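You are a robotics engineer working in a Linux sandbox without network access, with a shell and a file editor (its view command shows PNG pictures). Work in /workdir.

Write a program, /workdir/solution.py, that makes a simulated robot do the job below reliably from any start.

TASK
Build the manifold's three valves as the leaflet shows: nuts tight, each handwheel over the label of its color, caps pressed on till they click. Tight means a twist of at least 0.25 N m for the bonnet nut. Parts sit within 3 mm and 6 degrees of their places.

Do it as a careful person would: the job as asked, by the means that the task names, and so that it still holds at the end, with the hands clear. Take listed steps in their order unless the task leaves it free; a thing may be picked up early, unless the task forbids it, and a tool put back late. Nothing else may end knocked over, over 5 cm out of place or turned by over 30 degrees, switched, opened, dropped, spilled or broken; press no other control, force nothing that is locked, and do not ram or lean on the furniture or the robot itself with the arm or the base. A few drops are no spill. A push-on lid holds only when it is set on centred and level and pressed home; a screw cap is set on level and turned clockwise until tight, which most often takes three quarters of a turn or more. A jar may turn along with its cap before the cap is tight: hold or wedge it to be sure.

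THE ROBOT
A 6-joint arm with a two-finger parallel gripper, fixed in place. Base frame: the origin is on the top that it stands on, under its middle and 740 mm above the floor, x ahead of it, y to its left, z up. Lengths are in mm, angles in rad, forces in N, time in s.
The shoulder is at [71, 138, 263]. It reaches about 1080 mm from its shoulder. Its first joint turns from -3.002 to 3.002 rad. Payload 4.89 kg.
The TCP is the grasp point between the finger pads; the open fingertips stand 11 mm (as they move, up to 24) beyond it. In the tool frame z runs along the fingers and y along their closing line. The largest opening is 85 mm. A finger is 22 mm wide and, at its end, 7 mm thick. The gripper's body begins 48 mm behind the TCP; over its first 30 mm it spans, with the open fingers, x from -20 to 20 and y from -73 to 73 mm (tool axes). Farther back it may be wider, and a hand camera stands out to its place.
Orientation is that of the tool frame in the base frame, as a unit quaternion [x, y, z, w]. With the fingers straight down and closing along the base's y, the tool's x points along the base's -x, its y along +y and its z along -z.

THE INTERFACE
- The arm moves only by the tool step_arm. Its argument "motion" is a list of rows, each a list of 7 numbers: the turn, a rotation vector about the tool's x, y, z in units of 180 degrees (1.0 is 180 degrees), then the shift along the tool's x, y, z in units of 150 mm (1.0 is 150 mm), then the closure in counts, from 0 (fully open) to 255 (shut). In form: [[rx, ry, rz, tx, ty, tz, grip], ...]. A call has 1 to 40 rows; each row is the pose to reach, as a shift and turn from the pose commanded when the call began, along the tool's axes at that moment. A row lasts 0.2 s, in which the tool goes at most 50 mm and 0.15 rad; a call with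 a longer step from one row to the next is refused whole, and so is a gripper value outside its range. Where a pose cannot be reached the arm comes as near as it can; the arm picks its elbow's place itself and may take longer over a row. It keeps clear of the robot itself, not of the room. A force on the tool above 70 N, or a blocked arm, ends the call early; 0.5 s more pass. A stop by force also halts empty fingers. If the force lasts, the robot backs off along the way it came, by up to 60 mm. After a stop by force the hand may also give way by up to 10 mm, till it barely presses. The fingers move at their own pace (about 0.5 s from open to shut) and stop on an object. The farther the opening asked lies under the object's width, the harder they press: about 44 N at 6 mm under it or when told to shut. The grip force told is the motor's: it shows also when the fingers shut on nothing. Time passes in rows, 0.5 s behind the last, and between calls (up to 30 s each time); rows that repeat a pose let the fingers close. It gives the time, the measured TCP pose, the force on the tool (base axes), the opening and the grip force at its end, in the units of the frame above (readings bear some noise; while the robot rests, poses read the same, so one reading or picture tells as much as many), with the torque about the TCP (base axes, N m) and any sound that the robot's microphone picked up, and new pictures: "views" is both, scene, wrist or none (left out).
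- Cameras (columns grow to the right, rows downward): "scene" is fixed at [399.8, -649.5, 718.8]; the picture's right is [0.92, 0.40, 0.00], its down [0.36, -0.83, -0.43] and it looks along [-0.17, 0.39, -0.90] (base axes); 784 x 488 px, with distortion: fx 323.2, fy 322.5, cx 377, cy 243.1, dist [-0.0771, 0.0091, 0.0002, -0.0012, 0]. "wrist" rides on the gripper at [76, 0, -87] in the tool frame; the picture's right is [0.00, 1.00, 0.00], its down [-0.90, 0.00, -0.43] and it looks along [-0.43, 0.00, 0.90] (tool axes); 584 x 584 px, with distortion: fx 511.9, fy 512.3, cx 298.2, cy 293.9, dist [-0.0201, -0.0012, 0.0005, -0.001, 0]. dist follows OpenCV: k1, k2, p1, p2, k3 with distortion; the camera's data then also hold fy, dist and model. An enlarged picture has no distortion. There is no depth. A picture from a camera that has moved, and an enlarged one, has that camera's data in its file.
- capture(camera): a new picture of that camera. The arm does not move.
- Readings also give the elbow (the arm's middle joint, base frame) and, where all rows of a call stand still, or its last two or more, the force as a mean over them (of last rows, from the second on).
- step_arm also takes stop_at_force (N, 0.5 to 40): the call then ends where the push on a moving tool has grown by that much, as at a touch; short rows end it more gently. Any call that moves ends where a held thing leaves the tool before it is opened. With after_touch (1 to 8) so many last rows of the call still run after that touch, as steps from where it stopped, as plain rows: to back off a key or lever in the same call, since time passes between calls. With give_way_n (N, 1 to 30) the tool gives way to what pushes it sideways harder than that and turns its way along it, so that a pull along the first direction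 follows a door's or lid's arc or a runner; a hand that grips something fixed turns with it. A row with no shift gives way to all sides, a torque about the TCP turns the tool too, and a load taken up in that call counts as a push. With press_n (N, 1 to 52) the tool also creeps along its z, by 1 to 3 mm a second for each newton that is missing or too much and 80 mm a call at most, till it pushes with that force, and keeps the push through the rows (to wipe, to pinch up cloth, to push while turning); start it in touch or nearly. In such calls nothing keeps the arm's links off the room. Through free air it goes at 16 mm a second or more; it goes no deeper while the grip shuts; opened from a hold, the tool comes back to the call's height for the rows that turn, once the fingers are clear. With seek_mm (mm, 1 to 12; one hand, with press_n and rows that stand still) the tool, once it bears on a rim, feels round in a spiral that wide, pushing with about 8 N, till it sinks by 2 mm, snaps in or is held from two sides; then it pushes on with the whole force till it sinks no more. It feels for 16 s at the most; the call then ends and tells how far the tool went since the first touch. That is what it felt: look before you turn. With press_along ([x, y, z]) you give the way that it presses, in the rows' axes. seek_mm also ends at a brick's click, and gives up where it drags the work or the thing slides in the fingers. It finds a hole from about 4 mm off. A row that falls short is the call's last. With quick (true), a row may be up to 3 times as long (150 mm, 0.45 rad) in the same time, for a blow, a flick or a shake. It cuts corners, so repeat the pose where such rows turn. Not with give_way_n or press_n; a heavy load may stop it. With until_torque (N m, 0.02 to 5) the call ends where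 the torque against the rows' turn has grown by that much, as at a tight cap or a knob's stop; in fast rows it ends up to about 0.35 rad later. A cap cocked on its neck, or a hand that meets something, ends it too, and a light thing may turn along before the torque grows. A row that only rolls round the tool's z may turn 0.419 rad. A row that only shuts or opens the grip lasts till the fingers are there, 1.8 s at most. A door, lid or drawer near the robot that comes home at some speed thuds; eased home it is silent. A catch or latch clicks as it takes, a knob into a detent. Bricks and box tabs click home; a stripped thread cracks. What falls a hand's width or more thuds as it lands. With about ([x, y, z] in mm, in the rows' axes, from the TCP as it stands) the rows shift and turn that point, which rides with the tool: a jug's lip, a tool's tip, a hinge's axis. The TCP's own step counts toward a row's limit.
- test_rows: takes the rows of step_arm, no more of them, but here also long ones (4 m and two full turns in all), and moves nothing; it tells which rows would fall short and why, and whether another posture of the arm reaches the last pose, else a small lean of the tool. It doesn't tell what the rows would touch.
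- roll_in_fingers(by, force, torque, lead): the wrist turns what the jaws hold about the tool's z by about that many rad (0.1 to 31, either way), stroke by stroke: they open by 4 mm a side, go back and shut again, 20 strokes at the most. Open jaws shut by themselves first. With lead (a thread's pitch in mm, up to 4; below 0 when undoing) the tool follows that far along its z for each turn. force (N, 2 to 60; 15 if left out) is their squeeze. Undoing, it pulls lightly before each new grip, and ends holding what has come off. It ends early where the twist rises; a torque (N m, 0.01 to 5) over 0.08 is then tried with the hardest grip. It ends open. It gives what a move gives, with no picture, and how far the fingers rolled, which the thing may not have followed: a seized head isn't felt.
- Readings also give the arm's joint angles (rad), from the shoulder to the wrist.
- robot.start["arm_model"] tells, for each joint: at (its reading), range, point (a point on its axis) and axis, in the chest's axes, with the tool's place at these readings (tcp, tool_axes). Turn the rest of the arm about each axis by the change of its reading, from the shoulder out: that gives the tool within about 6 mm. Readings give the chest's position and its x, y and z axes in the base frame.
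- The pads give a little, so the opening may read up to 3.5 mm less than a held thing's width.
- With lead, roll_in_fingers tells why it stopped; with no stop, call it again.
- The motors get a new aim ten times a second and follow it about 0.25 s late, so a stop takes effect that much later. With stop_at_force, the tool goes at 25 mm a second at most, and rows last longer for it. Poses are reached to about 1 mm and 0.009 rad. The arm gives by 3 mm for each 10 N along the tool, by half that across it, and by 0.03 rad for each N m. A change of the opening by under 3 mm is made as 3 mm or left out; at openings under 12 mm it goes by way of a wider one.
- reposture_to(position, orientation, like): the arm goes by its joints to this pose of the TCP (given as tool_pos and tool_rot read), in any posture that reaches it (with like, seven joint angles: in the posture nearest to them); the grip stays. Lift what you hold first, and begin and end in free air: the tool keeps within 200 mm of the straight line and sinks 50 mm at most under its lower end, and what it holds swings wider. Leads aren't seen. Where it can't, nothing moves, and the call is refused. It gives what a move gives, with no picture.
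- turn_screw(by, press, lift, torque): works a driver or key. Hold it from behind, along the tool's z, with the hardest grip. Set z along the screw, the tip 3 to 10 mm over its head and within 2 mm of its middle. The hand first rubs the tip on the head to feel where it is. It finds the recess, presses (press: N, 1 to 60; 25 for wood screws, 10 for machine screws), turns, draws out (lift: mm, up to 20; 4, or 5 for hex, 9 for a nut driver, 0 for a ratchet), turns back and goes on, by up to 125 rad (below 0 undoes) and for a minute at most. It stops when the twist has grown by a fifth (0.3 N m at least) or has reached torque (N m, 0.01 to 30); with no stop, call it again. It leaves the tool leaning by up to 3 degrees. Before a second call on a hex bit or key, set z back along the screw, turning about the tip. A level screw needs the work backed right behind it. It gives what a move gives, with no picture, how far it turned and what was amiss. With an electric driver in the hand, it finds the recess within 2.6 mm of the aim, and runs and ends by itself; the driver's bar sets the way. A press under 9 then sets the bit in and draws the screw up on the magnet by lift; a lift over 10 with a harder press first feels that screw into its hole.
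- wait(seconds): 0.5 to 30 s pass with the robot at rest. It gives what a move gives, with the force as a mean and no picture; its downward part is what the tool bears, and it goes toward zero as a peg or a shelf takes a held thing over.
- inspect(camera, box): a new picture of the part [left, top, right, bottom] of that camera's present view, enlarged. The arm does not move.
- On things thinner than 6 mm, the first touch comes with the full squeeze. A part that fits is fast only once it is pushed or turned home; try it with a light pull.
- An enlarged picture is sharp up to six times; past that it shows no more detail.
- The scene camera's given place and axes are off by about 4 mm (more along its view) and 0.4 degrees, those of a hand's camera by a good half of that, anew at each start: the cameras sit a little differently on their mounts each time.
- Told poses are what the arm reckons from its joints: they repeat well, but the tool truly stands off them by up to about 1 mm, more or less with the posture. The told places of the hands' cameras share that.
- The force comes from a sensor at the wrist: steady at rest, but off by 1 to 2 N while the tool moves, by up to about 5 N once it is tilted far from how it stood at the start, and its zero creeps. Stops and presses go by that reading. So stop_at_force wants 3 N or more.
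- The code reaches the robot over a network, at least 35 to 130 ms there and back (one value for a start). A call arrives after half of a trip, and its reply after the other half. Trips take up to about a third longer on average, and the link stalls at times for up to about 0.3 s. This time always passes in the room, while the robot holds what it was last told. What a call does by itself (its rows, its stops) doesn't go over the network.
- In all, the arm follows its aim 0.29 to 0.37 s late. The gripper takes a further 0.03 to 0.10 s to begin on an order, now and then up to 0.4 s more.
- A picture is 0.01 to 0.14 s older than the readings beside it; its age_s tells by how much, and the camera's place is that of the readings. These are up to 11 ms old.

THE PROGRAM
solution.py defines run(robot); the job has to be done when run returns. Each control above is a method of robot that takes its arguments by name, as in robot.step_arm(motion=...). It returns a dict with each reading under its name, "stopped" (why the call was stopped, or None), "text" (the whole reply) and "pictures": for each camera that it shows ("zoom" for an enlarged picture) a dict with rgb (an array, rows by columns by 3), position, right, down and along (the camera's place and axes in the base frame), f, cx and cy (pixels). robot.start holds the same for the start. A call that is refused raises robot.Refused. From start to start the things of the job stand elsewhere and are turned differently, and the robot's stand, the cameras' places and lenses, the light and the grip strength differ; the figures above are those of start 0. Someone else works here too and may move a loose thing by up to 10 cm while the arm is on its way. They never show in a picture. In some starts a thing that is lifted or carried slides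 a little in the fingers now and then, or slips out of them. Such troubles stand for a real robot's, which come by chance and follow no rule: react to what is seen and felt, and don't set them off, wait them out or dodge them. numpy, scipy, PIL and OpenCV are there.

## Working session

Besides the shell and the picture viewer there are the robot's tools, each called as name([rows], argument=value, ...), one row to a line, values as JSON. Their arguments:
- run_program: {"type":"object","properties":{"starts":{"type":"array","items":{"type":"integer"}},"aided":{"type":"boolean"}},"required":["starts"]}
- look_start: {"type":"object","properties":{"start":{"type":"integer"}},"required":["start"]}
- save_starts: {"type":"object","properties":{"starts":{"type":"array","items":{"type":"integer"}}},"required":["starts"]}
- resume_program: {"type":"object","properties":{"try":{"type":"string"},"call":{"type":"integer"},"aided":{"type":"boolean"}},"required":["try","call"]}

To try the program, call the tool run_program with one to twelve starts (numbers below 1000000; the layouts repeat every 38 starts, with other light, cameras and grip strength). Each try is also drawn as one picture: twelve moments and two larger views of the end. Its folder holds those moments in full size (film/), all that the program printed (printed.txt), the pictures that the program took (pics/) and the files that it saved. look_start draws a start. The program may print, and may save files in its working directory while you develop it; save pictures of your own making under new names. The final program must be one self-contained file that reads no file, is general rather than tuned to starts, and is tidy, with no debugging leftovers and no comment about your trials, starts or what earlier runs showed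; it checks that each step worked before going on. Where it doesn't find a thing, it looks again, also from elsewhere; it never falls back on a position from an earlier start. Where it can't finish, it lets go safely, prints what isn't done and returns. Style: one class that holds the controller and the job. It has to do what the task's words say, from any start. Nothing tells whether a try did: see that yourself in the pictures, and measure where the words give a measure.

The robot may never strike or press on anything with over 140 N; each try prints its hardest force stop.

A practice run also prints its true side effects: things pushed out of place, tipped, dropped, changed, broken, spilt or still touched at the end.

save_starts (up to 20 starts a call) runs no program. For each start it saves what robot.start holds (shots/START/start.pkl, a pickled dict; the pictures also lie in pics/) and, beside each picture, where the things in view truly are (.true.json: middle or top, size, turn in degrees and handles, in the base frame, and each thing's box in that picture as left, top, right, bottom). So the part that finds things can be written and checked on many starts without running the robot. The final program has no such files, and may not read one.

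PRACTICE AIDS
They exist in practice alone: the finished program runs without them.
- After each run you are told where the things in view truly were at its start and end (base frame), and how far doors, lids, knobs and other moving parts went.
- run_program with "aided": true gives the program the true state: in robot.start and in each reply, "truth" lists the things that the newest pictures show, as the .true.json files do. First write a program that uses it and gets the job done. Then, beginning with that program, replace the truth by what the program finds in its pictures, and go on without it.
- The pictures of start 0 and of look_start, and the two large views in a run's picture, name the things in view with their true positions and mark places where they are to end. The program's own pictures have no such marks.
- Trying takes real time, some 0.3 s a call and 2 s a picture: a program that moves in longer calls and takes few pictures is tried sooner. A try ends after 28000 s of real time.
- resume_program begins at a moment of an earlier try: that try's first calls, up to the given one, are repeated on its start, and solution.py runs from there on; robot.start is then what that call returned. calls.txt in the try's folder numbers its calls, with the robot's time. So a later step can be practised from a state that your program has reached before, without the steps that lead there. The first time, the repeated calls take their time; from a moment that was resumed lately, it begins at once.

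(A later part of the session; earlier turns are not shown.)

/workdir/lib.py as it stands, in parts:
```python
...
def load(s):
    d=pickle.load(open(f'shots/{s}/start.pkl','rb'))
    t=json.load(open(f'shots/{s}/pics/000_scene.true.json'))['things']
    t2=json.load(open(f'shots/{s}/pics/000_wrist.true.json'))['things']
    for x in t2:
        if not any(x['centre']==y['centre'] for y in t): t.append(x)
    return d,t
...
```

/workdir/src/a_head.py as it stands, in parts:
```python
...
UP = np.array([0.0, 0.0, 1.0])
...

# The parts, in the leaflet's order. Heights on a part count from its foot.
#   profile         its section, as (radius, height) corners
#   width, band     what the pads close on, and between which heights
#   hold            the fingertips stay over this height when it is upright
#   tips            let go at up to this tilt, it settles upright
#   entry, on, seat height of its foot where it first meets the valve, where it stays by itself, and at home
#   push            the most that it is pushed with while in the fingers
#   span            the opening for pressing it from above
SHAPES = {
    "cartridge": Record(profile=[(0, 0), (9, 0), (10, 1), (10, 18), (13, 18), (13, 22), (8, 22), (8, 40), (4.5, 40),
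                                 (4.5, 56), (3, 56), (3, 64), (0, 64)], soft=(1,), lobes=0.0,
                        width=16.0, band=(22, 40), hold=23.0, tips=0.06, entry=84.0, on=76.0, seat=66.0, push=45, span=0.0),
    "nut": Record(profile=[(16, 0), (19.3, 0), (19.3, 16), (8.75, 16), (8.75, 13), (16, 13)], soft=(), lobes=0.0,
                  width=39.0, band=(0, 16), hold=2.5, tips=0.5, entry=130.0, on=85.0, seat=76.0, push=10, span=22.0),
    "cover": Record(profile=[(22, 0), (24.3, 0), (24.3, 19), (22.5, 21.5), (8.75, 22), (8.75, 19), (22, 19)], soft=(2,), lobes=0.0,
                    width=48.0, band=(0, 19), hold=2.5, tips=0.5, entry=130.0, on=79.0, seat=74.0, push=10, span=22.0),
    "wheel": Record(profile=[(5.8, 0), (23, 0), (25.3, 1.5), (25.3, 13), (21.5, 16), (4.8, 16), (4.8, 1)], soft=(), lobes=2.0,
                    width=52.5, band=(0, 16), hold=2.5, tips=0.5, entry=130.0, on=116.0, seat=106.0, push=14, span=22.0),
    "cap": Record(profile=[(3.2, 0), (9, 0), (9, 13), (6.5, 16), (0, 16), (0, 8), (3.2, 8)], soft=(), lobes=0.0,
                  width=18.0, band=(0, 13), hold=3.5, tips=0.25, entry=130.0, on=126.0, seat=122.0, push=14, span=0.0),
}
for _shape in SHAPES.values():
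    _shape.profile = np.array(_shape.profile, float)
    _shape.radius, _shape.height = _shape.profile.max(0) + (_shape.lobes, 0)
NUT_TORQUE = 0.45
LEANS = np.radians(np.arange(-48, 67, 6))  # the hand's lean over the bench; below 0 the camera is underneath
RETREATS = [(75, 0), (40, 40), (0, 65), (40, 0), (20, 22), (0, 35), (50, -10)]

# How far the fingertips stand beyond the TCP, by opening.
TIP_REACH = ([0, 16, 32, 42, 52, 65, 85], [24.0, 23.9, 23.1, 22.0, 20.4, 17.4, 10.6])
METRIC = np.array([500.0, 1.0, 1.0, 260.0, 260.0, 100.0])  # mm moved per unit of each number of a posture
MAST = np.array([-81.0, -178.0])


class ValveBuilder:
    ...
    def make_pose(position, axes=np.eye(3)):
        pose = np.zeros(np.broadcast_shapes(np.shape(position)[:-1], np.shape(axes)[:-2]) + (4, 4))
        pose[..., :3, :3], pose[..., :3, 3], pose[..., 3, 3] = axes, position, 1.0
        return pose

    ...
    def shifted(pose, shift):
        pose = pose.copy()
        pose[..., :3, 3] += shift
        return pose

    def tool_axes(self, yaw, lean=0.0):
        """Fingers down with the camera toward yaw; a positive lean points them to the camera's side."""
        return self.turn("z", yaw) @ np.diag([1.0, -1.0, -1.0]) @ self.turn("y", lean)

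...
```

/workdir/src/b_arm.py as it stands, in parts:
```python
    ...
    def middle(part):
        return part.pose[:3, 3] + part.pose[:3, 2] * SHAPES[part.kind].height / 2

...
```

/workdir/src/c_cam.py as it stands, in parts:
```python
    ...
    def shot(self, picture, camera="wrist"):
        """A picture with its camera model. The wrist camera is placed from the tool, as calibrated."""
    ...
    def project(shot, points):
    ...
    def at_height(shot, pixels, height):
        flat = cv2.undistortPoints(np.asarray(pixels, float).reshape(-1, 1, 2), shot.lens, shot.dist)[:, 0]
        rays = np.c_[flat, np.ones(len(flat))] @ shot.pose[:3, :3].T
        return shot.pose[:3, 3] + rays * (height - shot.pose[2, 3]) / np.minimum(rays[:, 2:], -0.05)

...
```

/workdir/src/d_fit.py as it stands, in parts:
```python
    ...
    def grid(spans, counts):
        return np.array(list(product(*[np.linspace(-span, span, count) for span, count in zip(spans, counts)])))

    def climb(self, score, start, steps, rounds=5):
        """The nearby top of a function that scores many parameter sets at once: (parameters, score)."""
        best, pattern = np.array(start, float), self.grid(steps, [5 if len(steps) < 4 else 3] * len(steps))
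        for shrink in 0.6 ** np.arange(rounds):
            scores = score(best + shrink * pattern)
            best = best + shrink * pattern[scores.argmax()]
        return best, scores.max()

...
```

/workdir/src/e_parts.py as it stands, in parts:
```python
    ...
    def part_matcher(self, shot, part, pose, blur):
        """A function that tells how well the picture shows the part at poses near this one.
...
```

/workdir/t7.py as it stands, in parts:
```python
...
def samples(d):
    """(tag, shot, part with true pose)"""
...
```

```bash
cd /workdir && python3 - <<'E'
s=open('src/a_head.py').read()
a=s.index("# The parts, in the leaflet's order."); b=s.index("for _shape in")
s=s[:a]+'''# The parts, in the leaflet's order. Heights on a part count from its foot.
#   profile, soft   its section as (radius, height) corners, and which of them show no sharp rim
#   lobes           how far its six lobes stand out
#   rests           the tilts, in degrees, at which it lies still
#   tips            let go at up to this tilt, it settles upright
#   width, band     what the pads close on, and between which heights
#   hold            the fingertips stay over this height on it
#   entry, on, seat height of its foot where it first meets the valve, where it stays by itself, and at home
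#   push            the most that it is pushed with while in the fingers
#   span            the opening for touching its top
SHAPES = {
    "cartridge": Record(
        profile=[(0, 0), (9, 0), (9.9, 1), (10, 4), (10, 6.3), (9.8, 18), (13, 18), (13, 22), (8, 22), (8, 39.1),
                 (7.1, 40), (4.5, 40), (4.5, 56), (3, 56), (3, 63.2), (2.1, 64), (0, 64)],
        soft=(1, 9, 12, 13), lobes=0.0, rests=(0, 86, 104), tips=0.06, width=16.0, band=(22, 40), hold=23.0,
        entry=84.0, on=76.0, seat=66.0, push=40, span=0.0),
    "nut": Record(
        profile=[(16, 0), (19, 0), (19.3, 0.5), (19.3, 15.5), (18.7, 16), (8.85, 16), (8.75, 12), (16, 12)],
        soft=(2, 3, 7), lobes=0.0, rests=(0, 90, 180), tips=0.5, width=39.0, band=(0, 16), hold=2.5,
        entry=130.0, on=85.0, seat=76.0, push=10, span=22.0),
    "cover": Record(
        profile=[(21.8, 0), (24.1, 0), (24.2, 19.6), (22.9, 21.2), (8.85, 22.3), (8.6, 19.2), (21.8, 19)],
        soft=(2, 6), lobes=0.0, rests=(0, 90, 180), tips=0.5, width=48.0, band=(0, 19), hold=2.5,
        entry=130.0, on=79.0, seat=74.0, push=10, span=22.0),
    "wheel": Record(
        profile=[(5.5, 0), (22.6, 0), (25.3, 1.6), (25.1, 13.4), (20.6, 15.8), (4.8, 15.6), (4.8, 1.1)],
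        soft=(), lobes=2.0, rests=(0, 90, 180), tips=0.5, width=52.5, band=(0, 16), hold=2.5,
        entry=130.0, on=116.0, seat=106.0, push=14, span=22.0),
    "cap": Record(
        profile=[(4.05, 0), (9, 0), (9, 13), (6.5, 15.6), (0, 16), (0, 8), (3.2, 8), (3.2, 0.8)],
        soft=(3,), lobes=0.0, rests=(0, 90, 180), tips=0.25, width=18.0, band=(0, 13), hold=3.5,
        entry=130.0, on=126.0, seat=122.0, push=14, span=0.0),
}
'''+s[b:]
open('src/a_head.py','w').write(s)
E
cat >> src/e_parts.py <<'E'

    # ------------------------------------------------------------------ fitting a part to a picture

    def about_middle(self, kind, pose, shifts, turns):
        """The pose shifted, and turned about the part's middle by rotation vectors in the base frame."""
        axes = Rotation.from_rotvec(turns).as_matrix() @ pose[:3, :3]
        half = SHAPES[kind].height / 2
        return self.make_pose(pose[:3, 3] + half * pose[:3, 2] + shifts - half * axes[..., 2], axes)

    def refine(self, shot, part, pose, moves, blurs):
        """Climbs to the best fit; each move is a shift and a turn of about a millimetre's worth in the picture."""
        moves = np.array(moves, float)
        for blur in blurs:
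            score, start = self.part_matcher(shot, part, pose, blur), pose

            def moved(amounts):
                return self.about_middle(part.kind, start, *np.split(amounts @ moves, 2, -1))

            pose = moved(self.climb(lambda amounts: score(moved(amounts)), 0 * moves[:, 0], [1.6 * blur] * len(moves), 4)[0])
        score = self.part_matcher(shot, part, pose, blurs[-1])
        edge, face, spill = np.ravel(score(pose[None], parts=True))
        return Record(pose=pose, evidence=score(pose[None])[0], edge=edge, face=face, spill=spill)

    def free_moves(self, shot, part, pose):
        shape = SHAPES[part.kind]
        sight = pose[:3, 3] - shot.pose[:3, 3]
        depth = sight * min(0.4 / shape.radius, 0.02)
        turns = pose[:3, :3].T[:3 if shape.lobes else 2] / max(shape.radius, shape.height / 2)
        return [np.r_[shift, 0, 0, 0] for shift in (*shot.pose[:3, :2].T, depth)] + [np.r_[0, 0, 0, turn] for turn in turns]

    def best_shifts(self, shot, part, poses, shifts, blur, count):
        """The best few of the poses, each after the best of the shifts."""
        found = []
        for pose in poses:
            tried = self.shifted(np.tile(pose, (len(shifts), 1, 1)), shifts)
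            scores = self.part_matcher(shot, part, pose, blur)(tried)
            found.append((scores.max(), tried[scores.argmax()]))
        return [pose for _, pose in sorted(found, key=lambda item: -item[0])[:count]]

    def spins(self, kind):
        return self.turn("z", np.radians([0, 15, 30, 45] if SHAPES[kind].lobes else [0]))

    def locate(self, shot, part, pixel, floor, tilts):
        """Fits the part near that pixel, lying on that floor at one of the tilts."""
        shape, fits = SHAPES[part.kind], []
        for tilt in tilts:
            yaws = np.radians(np.arange(0, 360, 15) if tilt % 180 else [0])
            axes = (self.turn("z", yaws)[:, None] @ self.turn("y", np.radians(tilt)) @ self.spins(part.kind)).reshape(-1, 3, 3)
            height = floor + self.depth(part.kind, axes[0, 2, 2]) + shape.height / 2 * axes[0, 2, 2]
            poses = self.make_pose(self.at_height(shot, pixel, height) - shape.height / 2 * axes[..., 2], axes)
            for pose in self.best_shifts(shot, part, poses, self.grid((14, 14, 0), (15, 15, 1)), 1.4, 4 if tilt % 180 else 1):
                turns = [UP] * bool(tilt % 180) + [pose[:3, 2]] * bool(shape.lobes)
                moves = list(np.eye(6)[:2]) + [np.r_[0, 0, 0, turn / 25] for turn in turns]
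                fits.append(self.refine(shot, part, pose, moves, (1.0, 0.5, 0.25)))
        return max(fits, key=lambda fit: fit.evidence)

    @staticmethod
    def convincing(fit, edge=0.33):
        return fit is not None and fit.edge > edge and fit.face > 0.45 and fit.spill < 0.5 and fit.evidence > 0.65

    def examine(self, shot, part, pixel, floor):
        """Fits the part in a close picture however it lies, leaning on something too."""
        rests = SHAPES[part.kind].rests
        fit = self.locate(shot, part, pixel, floor, [tilt for tilt in rests if tilt % 180 == 0])
        if not self.convincing(fit, 0.48):
            fit = max(fit, self.locate(shot, part, pixel, floor, [tilt for tilt in rests if tilt % 180]),
                      key=lambda fit: fit.evidence)
        free = self.refine(shot, part, fit.pose, self.free_moves(shot, part, fit.pose), (2.0, 1.0, 0.5, 0.25))
        self.note("examine", part.kind, fit.pose[:3, 3], fit.pose[2, 2], np.array([fit.edge, fit.face, fit.spill, fit.evidence, free.evidence]), free.pose[:3, 3], free.pose[2, 2])
        if free.evidence < fit.evidence + 0.2:
            return fit
        sunk = self.depth(part.kind, free.pose[2, 2]) - free.pose[2, 3]
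        sight = free.pose[:3, 3] - shot.pose[:3, 3]
        free.pose = self.shifted(free.pose, sight * max(sunk, 0) / sight[2])
        return free

    def axis_turned(self, old, new):
        """The new pose with the old one's spin about the part's axis."""
        turn = Rotation.align_vectors(new[None, :3, 2], old[None, :3, 2])[0]
        return self.make_pose(new[:3, 3], turn.as_matrix() @ old[:3, :3])

    def fit_hold(self, shot, part):
        """Fits the held part, which may have slid or swung in the fingers."""
        expected = shot.tool @ part.in_hand
        spun = expected @ self.make_pose([0, 0, 0], self.spins(part.kind))
        across = shot.tool[:3, 1]
        shifts = self.grid((14, 0, 14), (15, 1, 15)) @ shot.tool[:3, :3].T
        poses = [self.about_middle(part.kind, pose, 0, swing * across) for pose in spun
                 for swing in np.radians(np.arange(-100, 101, 10))]
        starts = self.best_shifts(shot, part, spun, shifts[:1] * 0, 0.7, 1) + self.best_shifts(shot, part, poses, shifts, 1.2, 3)
        fits = []
        for pose in starts:
            moves = self.free_moves(shot, part, pose)
            moves = moves[1:3] + moves[5:] + [np.r_[0, 0, 0, across / max(SHAPES[part.kind].radius, 15)]]
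            pose = self.refine(shot, part, pose, moves, (1.0, 0.5)).pose
            fits.append(self.refine(shot, part, pose, moves + [np.r_[across, 0, 0, 0]], (0.4, 0.25)))
        return max(fits, key=lambda fit: fit.evidence + 0.08 * (fit is fits[0]))
E
cat > t10.py <<'E'
from t7 import *
import sys,time
class N(B):
    def note(s,*a): s.last=a
rng=np.random.default_rng(0); out=[]
for d in sys.argv[2:]:
    for b,tag,sh,p,e in samples(d):
        b.__class__=N; t=time.time()
        if tag=='hold':
            n=[x for x in e['notes'] if x.startswith('hold')][-1]; p.in_hand=np.linalg.inv(sh.tool)@p.pose
            p.in_hand=b.about_middle(p.kind,p.in_hand,rng.normal(size=3)*[3,0,3],[0,rng.normal()*0.4,0]); p.in_hand[1,3]=0
            p.in_hand[:3,:3]=b.tool_axes(0,np.arctan2(p.in_hand[0,2],-p.in_hand[2,2])).T
            f=b.fit_hold(sh,p); free=0
        else:
            f=b.examine(sh,p,b.project(sh,p.centre+[*rng.normal(size=2)*4,0]),0); free=b.last[4][4]-b.last[4][3]
        err=b.middle(Record(kind=p.kind,pose=f.pose))-p.centre
        if tag=='hold': err=err@sh.tool[:3,:3]
        out.append((tag,p.kind,p.tilt,err,np.degrees(np.arccos(np.clip(f.pose[:3,2]@p.pose[:3,2],-1,1))),f.edge,f.face,f.spill,f.evidence,free,time.time()-t,e['fn']))
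pickle.dump(out,open(sys.argv[1],'wb'))
E
cat > t11.py <<'E'
import pickle,numpy as np
D=pickle.load(open('/tmp/a.pkl','rb'))+pickle.load(open('/tmp/b.pkl','rb'))
for tag in ('hover','POSE','hold'):
  for k in ('cartridge','nut','cover','wheel','cap'):
    X=[x for x in D if x[0]==tag and x[1]==k]; G=[x for x in X if np.linalg.norm(x[3])<3.5 and x[4]<10]
    E=np.array([x[3] for x in G]); Q=np.array([x[4:11] for x in G])
    print(tag,k,len(G),'/',len(X),'err',E.mean(0).round(1),E.std(0).round(1),'ang %.1f'%Q[:,0].mean(),'min e,f %.2f %.2f spill %.2f ev %.2f free+ %.2f t %.1f'%(Q[:,1].min(),Q[:,2].min(),Q[:,3].max(),Q[:,4].min(),Q[:,5].max(),Q[:,6].mean()))
for x in D:
    if not(np.linalg.norm(x[3])<3.5 and x[4]<10): print('BAD',x[:3],x[3].round(0),'%.0f e%.2f ev%.2f'%(x[4],x[5],x[8]),x[-1][5:-9])
E
export OMP_NUM_THREADS=1; python3 t10.py /tmp/a.pkl runs/021_start2 runs/021_start13 runs/017_start2 runs/018_start6 & python3 t10.py /tmp/b.pkl runs/022_start3 runs/022_start9 runs/018_start4 runs/018_start9; wait; python3 t11.py
```

```text
hover cartridge 13 / 16 err [-0.2 -0.  -0. ] [0.5 0.6 0. ] ang 0.1 min e,f 0.46 0.90 spill 0.01 ev 0.80 free+ 0.27 t 0.5
hover nut 18 / 20 err [-0.3 -0.1 -0. ] [0.5 0.4 0.3] ang 0.2 min e,f 0.43 0.93 spill 0.05 ev 0.82 free+ 0.25 t 0.4
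hover cover 18 / 21 err [-0.2  0.3  0.2] [0.5 0.6 0.1] ang 0.2 min e,f 0.29 0.50 spill 0.00 ev 0.53 free+ 0.43 t 0.5
hover wheel 19 / 23 err [-0.4  0.1  0. ] [0.4 0.4 0.2] ang 0.3 min e,f 0.54 0.66 spill 0.00 ev 0.82 free+ 0.31 t 0.8
hover cap 14 / 26 err [-0.2  0.1  0. ] [0.9 0.8 0. ] ang 1.4 min e,f 0.49 0.29 spill 0.00 ev 0.56 free+ 0.12 t 0.5
POSE cartridge 2 / 4 err [ 0.  -1.1  0.5] [0.6 0.1 0.5] ang 2.0 min e,f 0.43 0.97 spill 0.00 ev 0.82 free+ 0.18 t 0.8
POSE nut 4 / 5 err [-0.  -1.9 -0.3] [0.6 0.3 0.3] ang 0.1 min e,f 0.51 0.98 spill 0.00 ev 0.89 free+ 0.13 t 0.5
POSE cover 3 / 5 err [-1.3 -1.6  0.7] [0.  1.2 0.5] ang 1.5 min e,f 0.64 0.98 spill 0.00 ev 1.04 free+ 0.32 t 0.6
POSE wheel 2 / 4 err [-0.3 -2.6 -0.9] [0.3 0.  0.8] ang 0.2 min e,f 0.58 0.93 spill 0.00 ev 0.87 free+ 0.08 t 1.1
POSE cap 11 / 12 err [-0.3 -0.9  0. ] [1.2 1.5 0. ] ang 1.9 min e,f 0.57 0.97 spill 0.00 ev 0.85 free+ 0.13 t 0.5
hold cartridge 8 / 16 err [-1.4 -0.4  1.2] [0.9 0.5 1.1] ang 3.6 min e,f 0.22 0.59 spill 0.38 ev 0.39 free+ 0.00 t 0.7
hold nut 13 / 18 err [ 0.6 -0.2 -1.2] [0.5 0.6 0.3] ang 0.4 min e,f 0.53 0.90 spill 0.24 ev 0.85 free+ 0.00 t 0.6
hold cover 10 / 18 err [ 0.2 -0.2  0.1] [0.5 0.4 0.4] ang 0.4 min e,f 0.47 0.83 spill 0.33 ev 0.71 free+ 0.00 t 0.6
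hold wheel 9 / 16 err [ 0.1  0.2 -0.2] [0.6 0.4 0.3] ang 0.7 min e,f 0.56 0.44 spill 0.13 ev 0.77 free+ 0.00 t 1.2
hold cap 4 / 24 err [ 0.7 -0.1 -1.2] [1.2 0.3 1.5] ang 0.5 min e,f 0.55 0.74 spill 0.33 ev 0.66 free+ 0.00 t 0.5
BAD ('hover', 'cartridge', 0) [-3.  1.  0.] 0 e0.33 ev0.57 021_start2/pics/020
BAD ('hold', 'cap', np.float64(89.81027027150974)) [-3.  0.  8.] 13 e0.44 ev0.59 021_start2/pics/249
BAD ('hold', 'cap', np.float64(179.18842788855676)) [ 1. -1.  5.] 26 e0.60 ev0.91 021_start2/pics/270
BAD ('hold', 'cap', np.float64(90.63414449793976)) [-13.   0.  24.] 20 e0.41 ev0.68 021_start2/pics/296
BAD ('hover', 'cap', 90) [-2. -3. -1.] 90 e0.50 ev0.73 021_start2/pics/307
BAD ('hold', 'cap', np.float64(11.794065712600904)) [-7. -2. 12.] 30 e0.37 ev0.55 021_start2/pics/317
BAD ('hover', 'cartridge', 0) [-4.  0.  0.] 1 e0.65 ev0.95 021_start13/pics/020
BAD ('hold', 'cartridge', np.float64(90.19316994226922)) [-1. -2.  6.] 4 e0.30 ev0.66 021_start13/pics/031
BAD ('POSE', 'cartridge', 90) [-4.  2.  1.] 4 e0.44 ev0.85 021_start13/pics/039
BAD ('hover', 'cartridge', 90) [-3.  2. -0.] 1 e0.61 ev1.04 021_start13/pics/043
BAD ('hold', 'cartridge', np.float64(0.300245814890349)) [-5. -0. 21.] 48 e0.18 ev0.41 021_start13/pics/053
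BAD ('POSE', 'cartridge', 0) [ 5. -0.  0.] 0 e0.71 ev1.09 021_start13/pics/063
BAD ('hover', 'nut', 0) [4. 5. 0.] 0 e0.69 ev1.10 021_start13/pics/067
BAD ('hold', 'nut', np.float64(89.86434460742423)) [-1. -2.  7.] 0 e0.32 ev0.69 021_start13/pics/078
BAD ('POSE', 'nut', 90) [2. 4. 0.] 180 e0.61 ev0.92 021_start13/pics/087
BAD ('hover', 'nut', 90) [5. 5. 0.] 1 e0.65 ev1.16 021_start13/pics/090
BAD ('hold', 'nut', np.float64(179.92237106797288)) [ 1. -2.  4.] 1 e0.32 ev0.73 021_start13/pics/101
BAD ('hold', 'cartridge', 0) [-3.  0.  3.] 4 e0.22 ev0.38 017_start2/pics/102
BAD ('hold', 'cartridge', 0) [-5.  0. 10.] 11 e0.18 ev0.33 017_start2/pics/130
BAD ('hover', 'cap', 0) [-1. -1. -0.] 180 e0.55 ev0.90 017_start2/pics/402
BAD ('hover', 'cap', 0) [-0.  1.  0.] 180 e0.54 ev0.87 017_start2/pics/426
BAD ('hold', 'cap', 0) [-16.   0.  16.] 41 e0.34 ev0.58 017_start2/pics/434
BAD ('hold', 'cartridge', 0) [-11.  -1.  33.] 24 e0.27 ev0.45 018_start6/pics/132
BAD ('hover', 'cap', 0) [-0.  2.  0.] 180 e0.53 ev0.84 018_start6/pics/410
BAD ('hover', 'cap', 0) [0. 1. 0.] 180 e0.56 ev0.89 018_start6/pics/420
BAD ('hold', 'cap', 0) [ 2. -1. -3.] 0 e0.54 ev0.50 018_start6/pics/428
BAD ('hover', 'cap', 0) [3. 2. 0.] 180 e0.58 ev0.81 018_start6/pics/448
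BAD ('hold', 'cap', 1) [ 2. -1. -4.] 0 e0.47 ev0.54 018_start6/pics/456
BAD ('hover', 'cap', 0) [-1.  2.  0.] 180 e0.54 ev0.86 018_start6/pics/470
BAD ('hold', 'cap', 0) [ 3. -0. -3.] 0 e0.55 ev0.45 018_start6/pics/479
BAD ('hover', 'cover', 0) [-4. -0.  0.] 1 e0.59 ev0.87 022_start3/pics/022
BAD ('hold', 'cover', np.float64(89.42395244011513)) [-5.  0.  6.] 1 e0.47 ev0.74 022_start3/pics/033
BAD ('hover', 'cover', 90) [-1. -5.  0.] 1 e0.63 ev0.98 022_start3/pics/045
BAD ('hold', 'cover', np.float64(179.56932249953007)) [-5.  0.  6.] 0 e0.62 ev0.97 022_start3/pics/057
BAD ('hold', 'cover', np.float64(90.07284562720302)) [-6. -0. 10.] 2 e0.45 ev0.63 022_start3/pics/081
BAD ('POSE', 'cover', 90) [-4. -1.  0.] 179 e0.61 ev1.01 022_start3/pics/089
BAD ('hover', 'cover', 90) [-4. -2.  0.] 0 e0.57 ev0.93 022_start3/pics/093
BAD ('hold', 'cover', np.float64(0.35878162420979226)) [-6. -0.  6.] 1 e0.66 ev0.94 022_start3/pics/104
BAD ('hover', 'wheel', 0) [ 4. -1. -0.] 0 e0.54 ev0.66 022_start3/pics/123
BAD ('hold', 'wheel', np.float64(89.85774006386569)) [-3.  0. 11.] 14 e0.39 ev0.71 022_start3/pics/138
BAD ('hover', 'wheel', 90) [ 2. -6. -2.] 180 e0.57 ev1.00 022_start3/pics/149
BAD ('hold', 'wheel', np.float64(179.49578619759572)) [-5. -0.  5.] 0 e0.49 ev0.92 022_start3/pics/159
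BAD ('POSE', 'wheel', 180) [-0. -3. -0.] 180 e0.51 ev0.99 022_start3/pics/167
BAD ('hover', 'wheel', 180) [-0. -6. -0.] 180 e0.49 ev0.83 022_start3/pics/176
BAD ('hold', 'wheel', np.float64(90.69353047793766)) [-5. -0.  5.] 1 e0.49 ev0.60 022_start3/pics/185
BAD ('POSE', 'wheel', 90) [-1. -3. -2.] 0 e0.56 ev0.83 022_start3/pics/193
BAD ('hover', 'wheel', 90) [ 1. -5. -2.] 1 e0.62 ev1.08 022_start3/pics/196
BAD ('hold', 'wheel', np.float64(11.851330456736726)) [-6.  0.  6.] 0 e0.66 ev1.07 022_start3/pics/205
BAD ('hover', 'cap', 0) [ 1. -5.  0.] 0 e0.83 ev0.90 022_start3/pics/216
BAD ('hold', 'cap', np.float64(90.14686595131438)) [-9. -1. 15.] 74 e0.43 ev0.64 022_start3/pics/226
BAD ('hold', 'cap', np.float64(179.69223205912067)) [-13.   1.  27.] 32 e0.40 ev0.75 022_start3/pics/254
BAD ('POSE', 'cap', 90) [-3. -2.  0.] 171 e0.70 ev0.93 022_start3/pics/264
BAD ('hover', 'cap', 90) [-1. -3.  0.] 171 e0.73 ev0.90 022_start3/pics/267
BAD ('hold', 'cap', np.float64(11.694200720665027)) [-1. -1.  4.] 0 e0.62 ev0.54 022_start3/pics/277
BAD ('hover', 'cap', 180) [-2. -3.  0.] 0 e0.77 ev0.91 022_start3/pics/289
BAD ('hold', 'cap', np.float64(89.77717544969518)) [-10.  -1.  15.] 81 e0.50 ev0.61 022_start3/pics/299
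BAD ('hold', 'cover', np.float64(89.87055856478787)) [-2.  1.  6.] 1 e0.45 ev0.72 022_start9/pics/032
BAD ('POSE', 'cover', 90) [-1.  0.  0.] 179 e0.43 ev0.80 022_start9/pics/040
BAD ('hold', 'cap', np.float64(90.35186085447953)) [-4.  0. 13.] 75 e0.48 ev0.66 022_start9/pics/078
BAD ('hold', 'cap', np.float64(179.8208614917551)) [-1.  1.  9.] 19 e0.61 ev0.89 022_start9/pics/101
BAD ('hold', 'cap', np.float64(90.4271560969995)) [-1.  0.  4.] 1 e0.52 ev0.66 022_start9/pics/123
BAD ('hold', 'cap', np.float64(11.668534869837245)) [-10.  -0.  23.] 35 e0.50 ev0.64 022_start9/pics/144
BAD ('hover', 'cap', 0) [-1.  1.  0.] 180 e0.55 ev0.92 018_start4/pics/405
BAD ('hover', 'cap', 0) [-1.  1.  0.] 180 e0.54 ev0.89 018_start4/pics/428
BAD ('hold', 'cap', 0) [-11.   0.  11.] 40 e0.35 ev0.55 018_start4/pics/437
BAD ('hold', 'cap', 0) [ 3. -1. -3.] 0 e0.60 ev0.57 018_start4/pics/461
BAD ('hold', 'cartridge', 1) [-6. -0.  8.] 3 e0.22 ev0.36 018_start9/pics/076
BAD ('hold', 'cartridge', 0) [-6.  0.  7.] 4 e0.25 ev0.39 018_start9/pics/103
BAD ('hold', 'cartridge', 0) [-6. -0.  8.] 3 e0.24 ev0.42 018_start9/pics/129
BAD ('hold', 'nut', 0) [-2. -0.  3.] 1 e0.59 ev0.98 018_start9/pics/154
BAD ('hold', 'nut', 0) [-2. -0.  3.] 1 e0.60 ev0.95 018_start9/pics/193
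BAD ('hold', 'nut', 0) [-3. -0.  4.] 0 e0.58 ev0.97 018_start9/pics/226
BAD ('hold', 'cover', 0) [-3. -0.  4.] 1 e0.57 ev0.81 018_start9/pics/252
BAD ('hold', 'cover', 0) [-4. -1.  5.] 1 e0.56 ev0.78 018_start9/pics/274
BAD ('hold', 'cover', 0) [-3.  0.  5.] 1 e0.55 ev0.77 018_start9/pics/296
BAD ('hold', 'wheel', 0) [-3.  0.  4.] 0 e0.59 ev0.95 018_start9/pics/334
BAD ('hold', 'wheel', 0) [-3. -0.  4.] 1 e0.63 ev1.01 018_start9/pics/370
BAD ('hold', 'wheel', 0) [-3.  1.  4.] 2 e0.58 ev1.02 018_start9/pics/392
BAD ('hold', 'cap', 0) [ 10.  -0. -12.] 30 e0.58 ev0.65 018_start9/pics/414
BAD ('hold', 'cap', 0) [-3.  0.  5.] 2 e0.51 ev0.58 018_start9/pics/436
```

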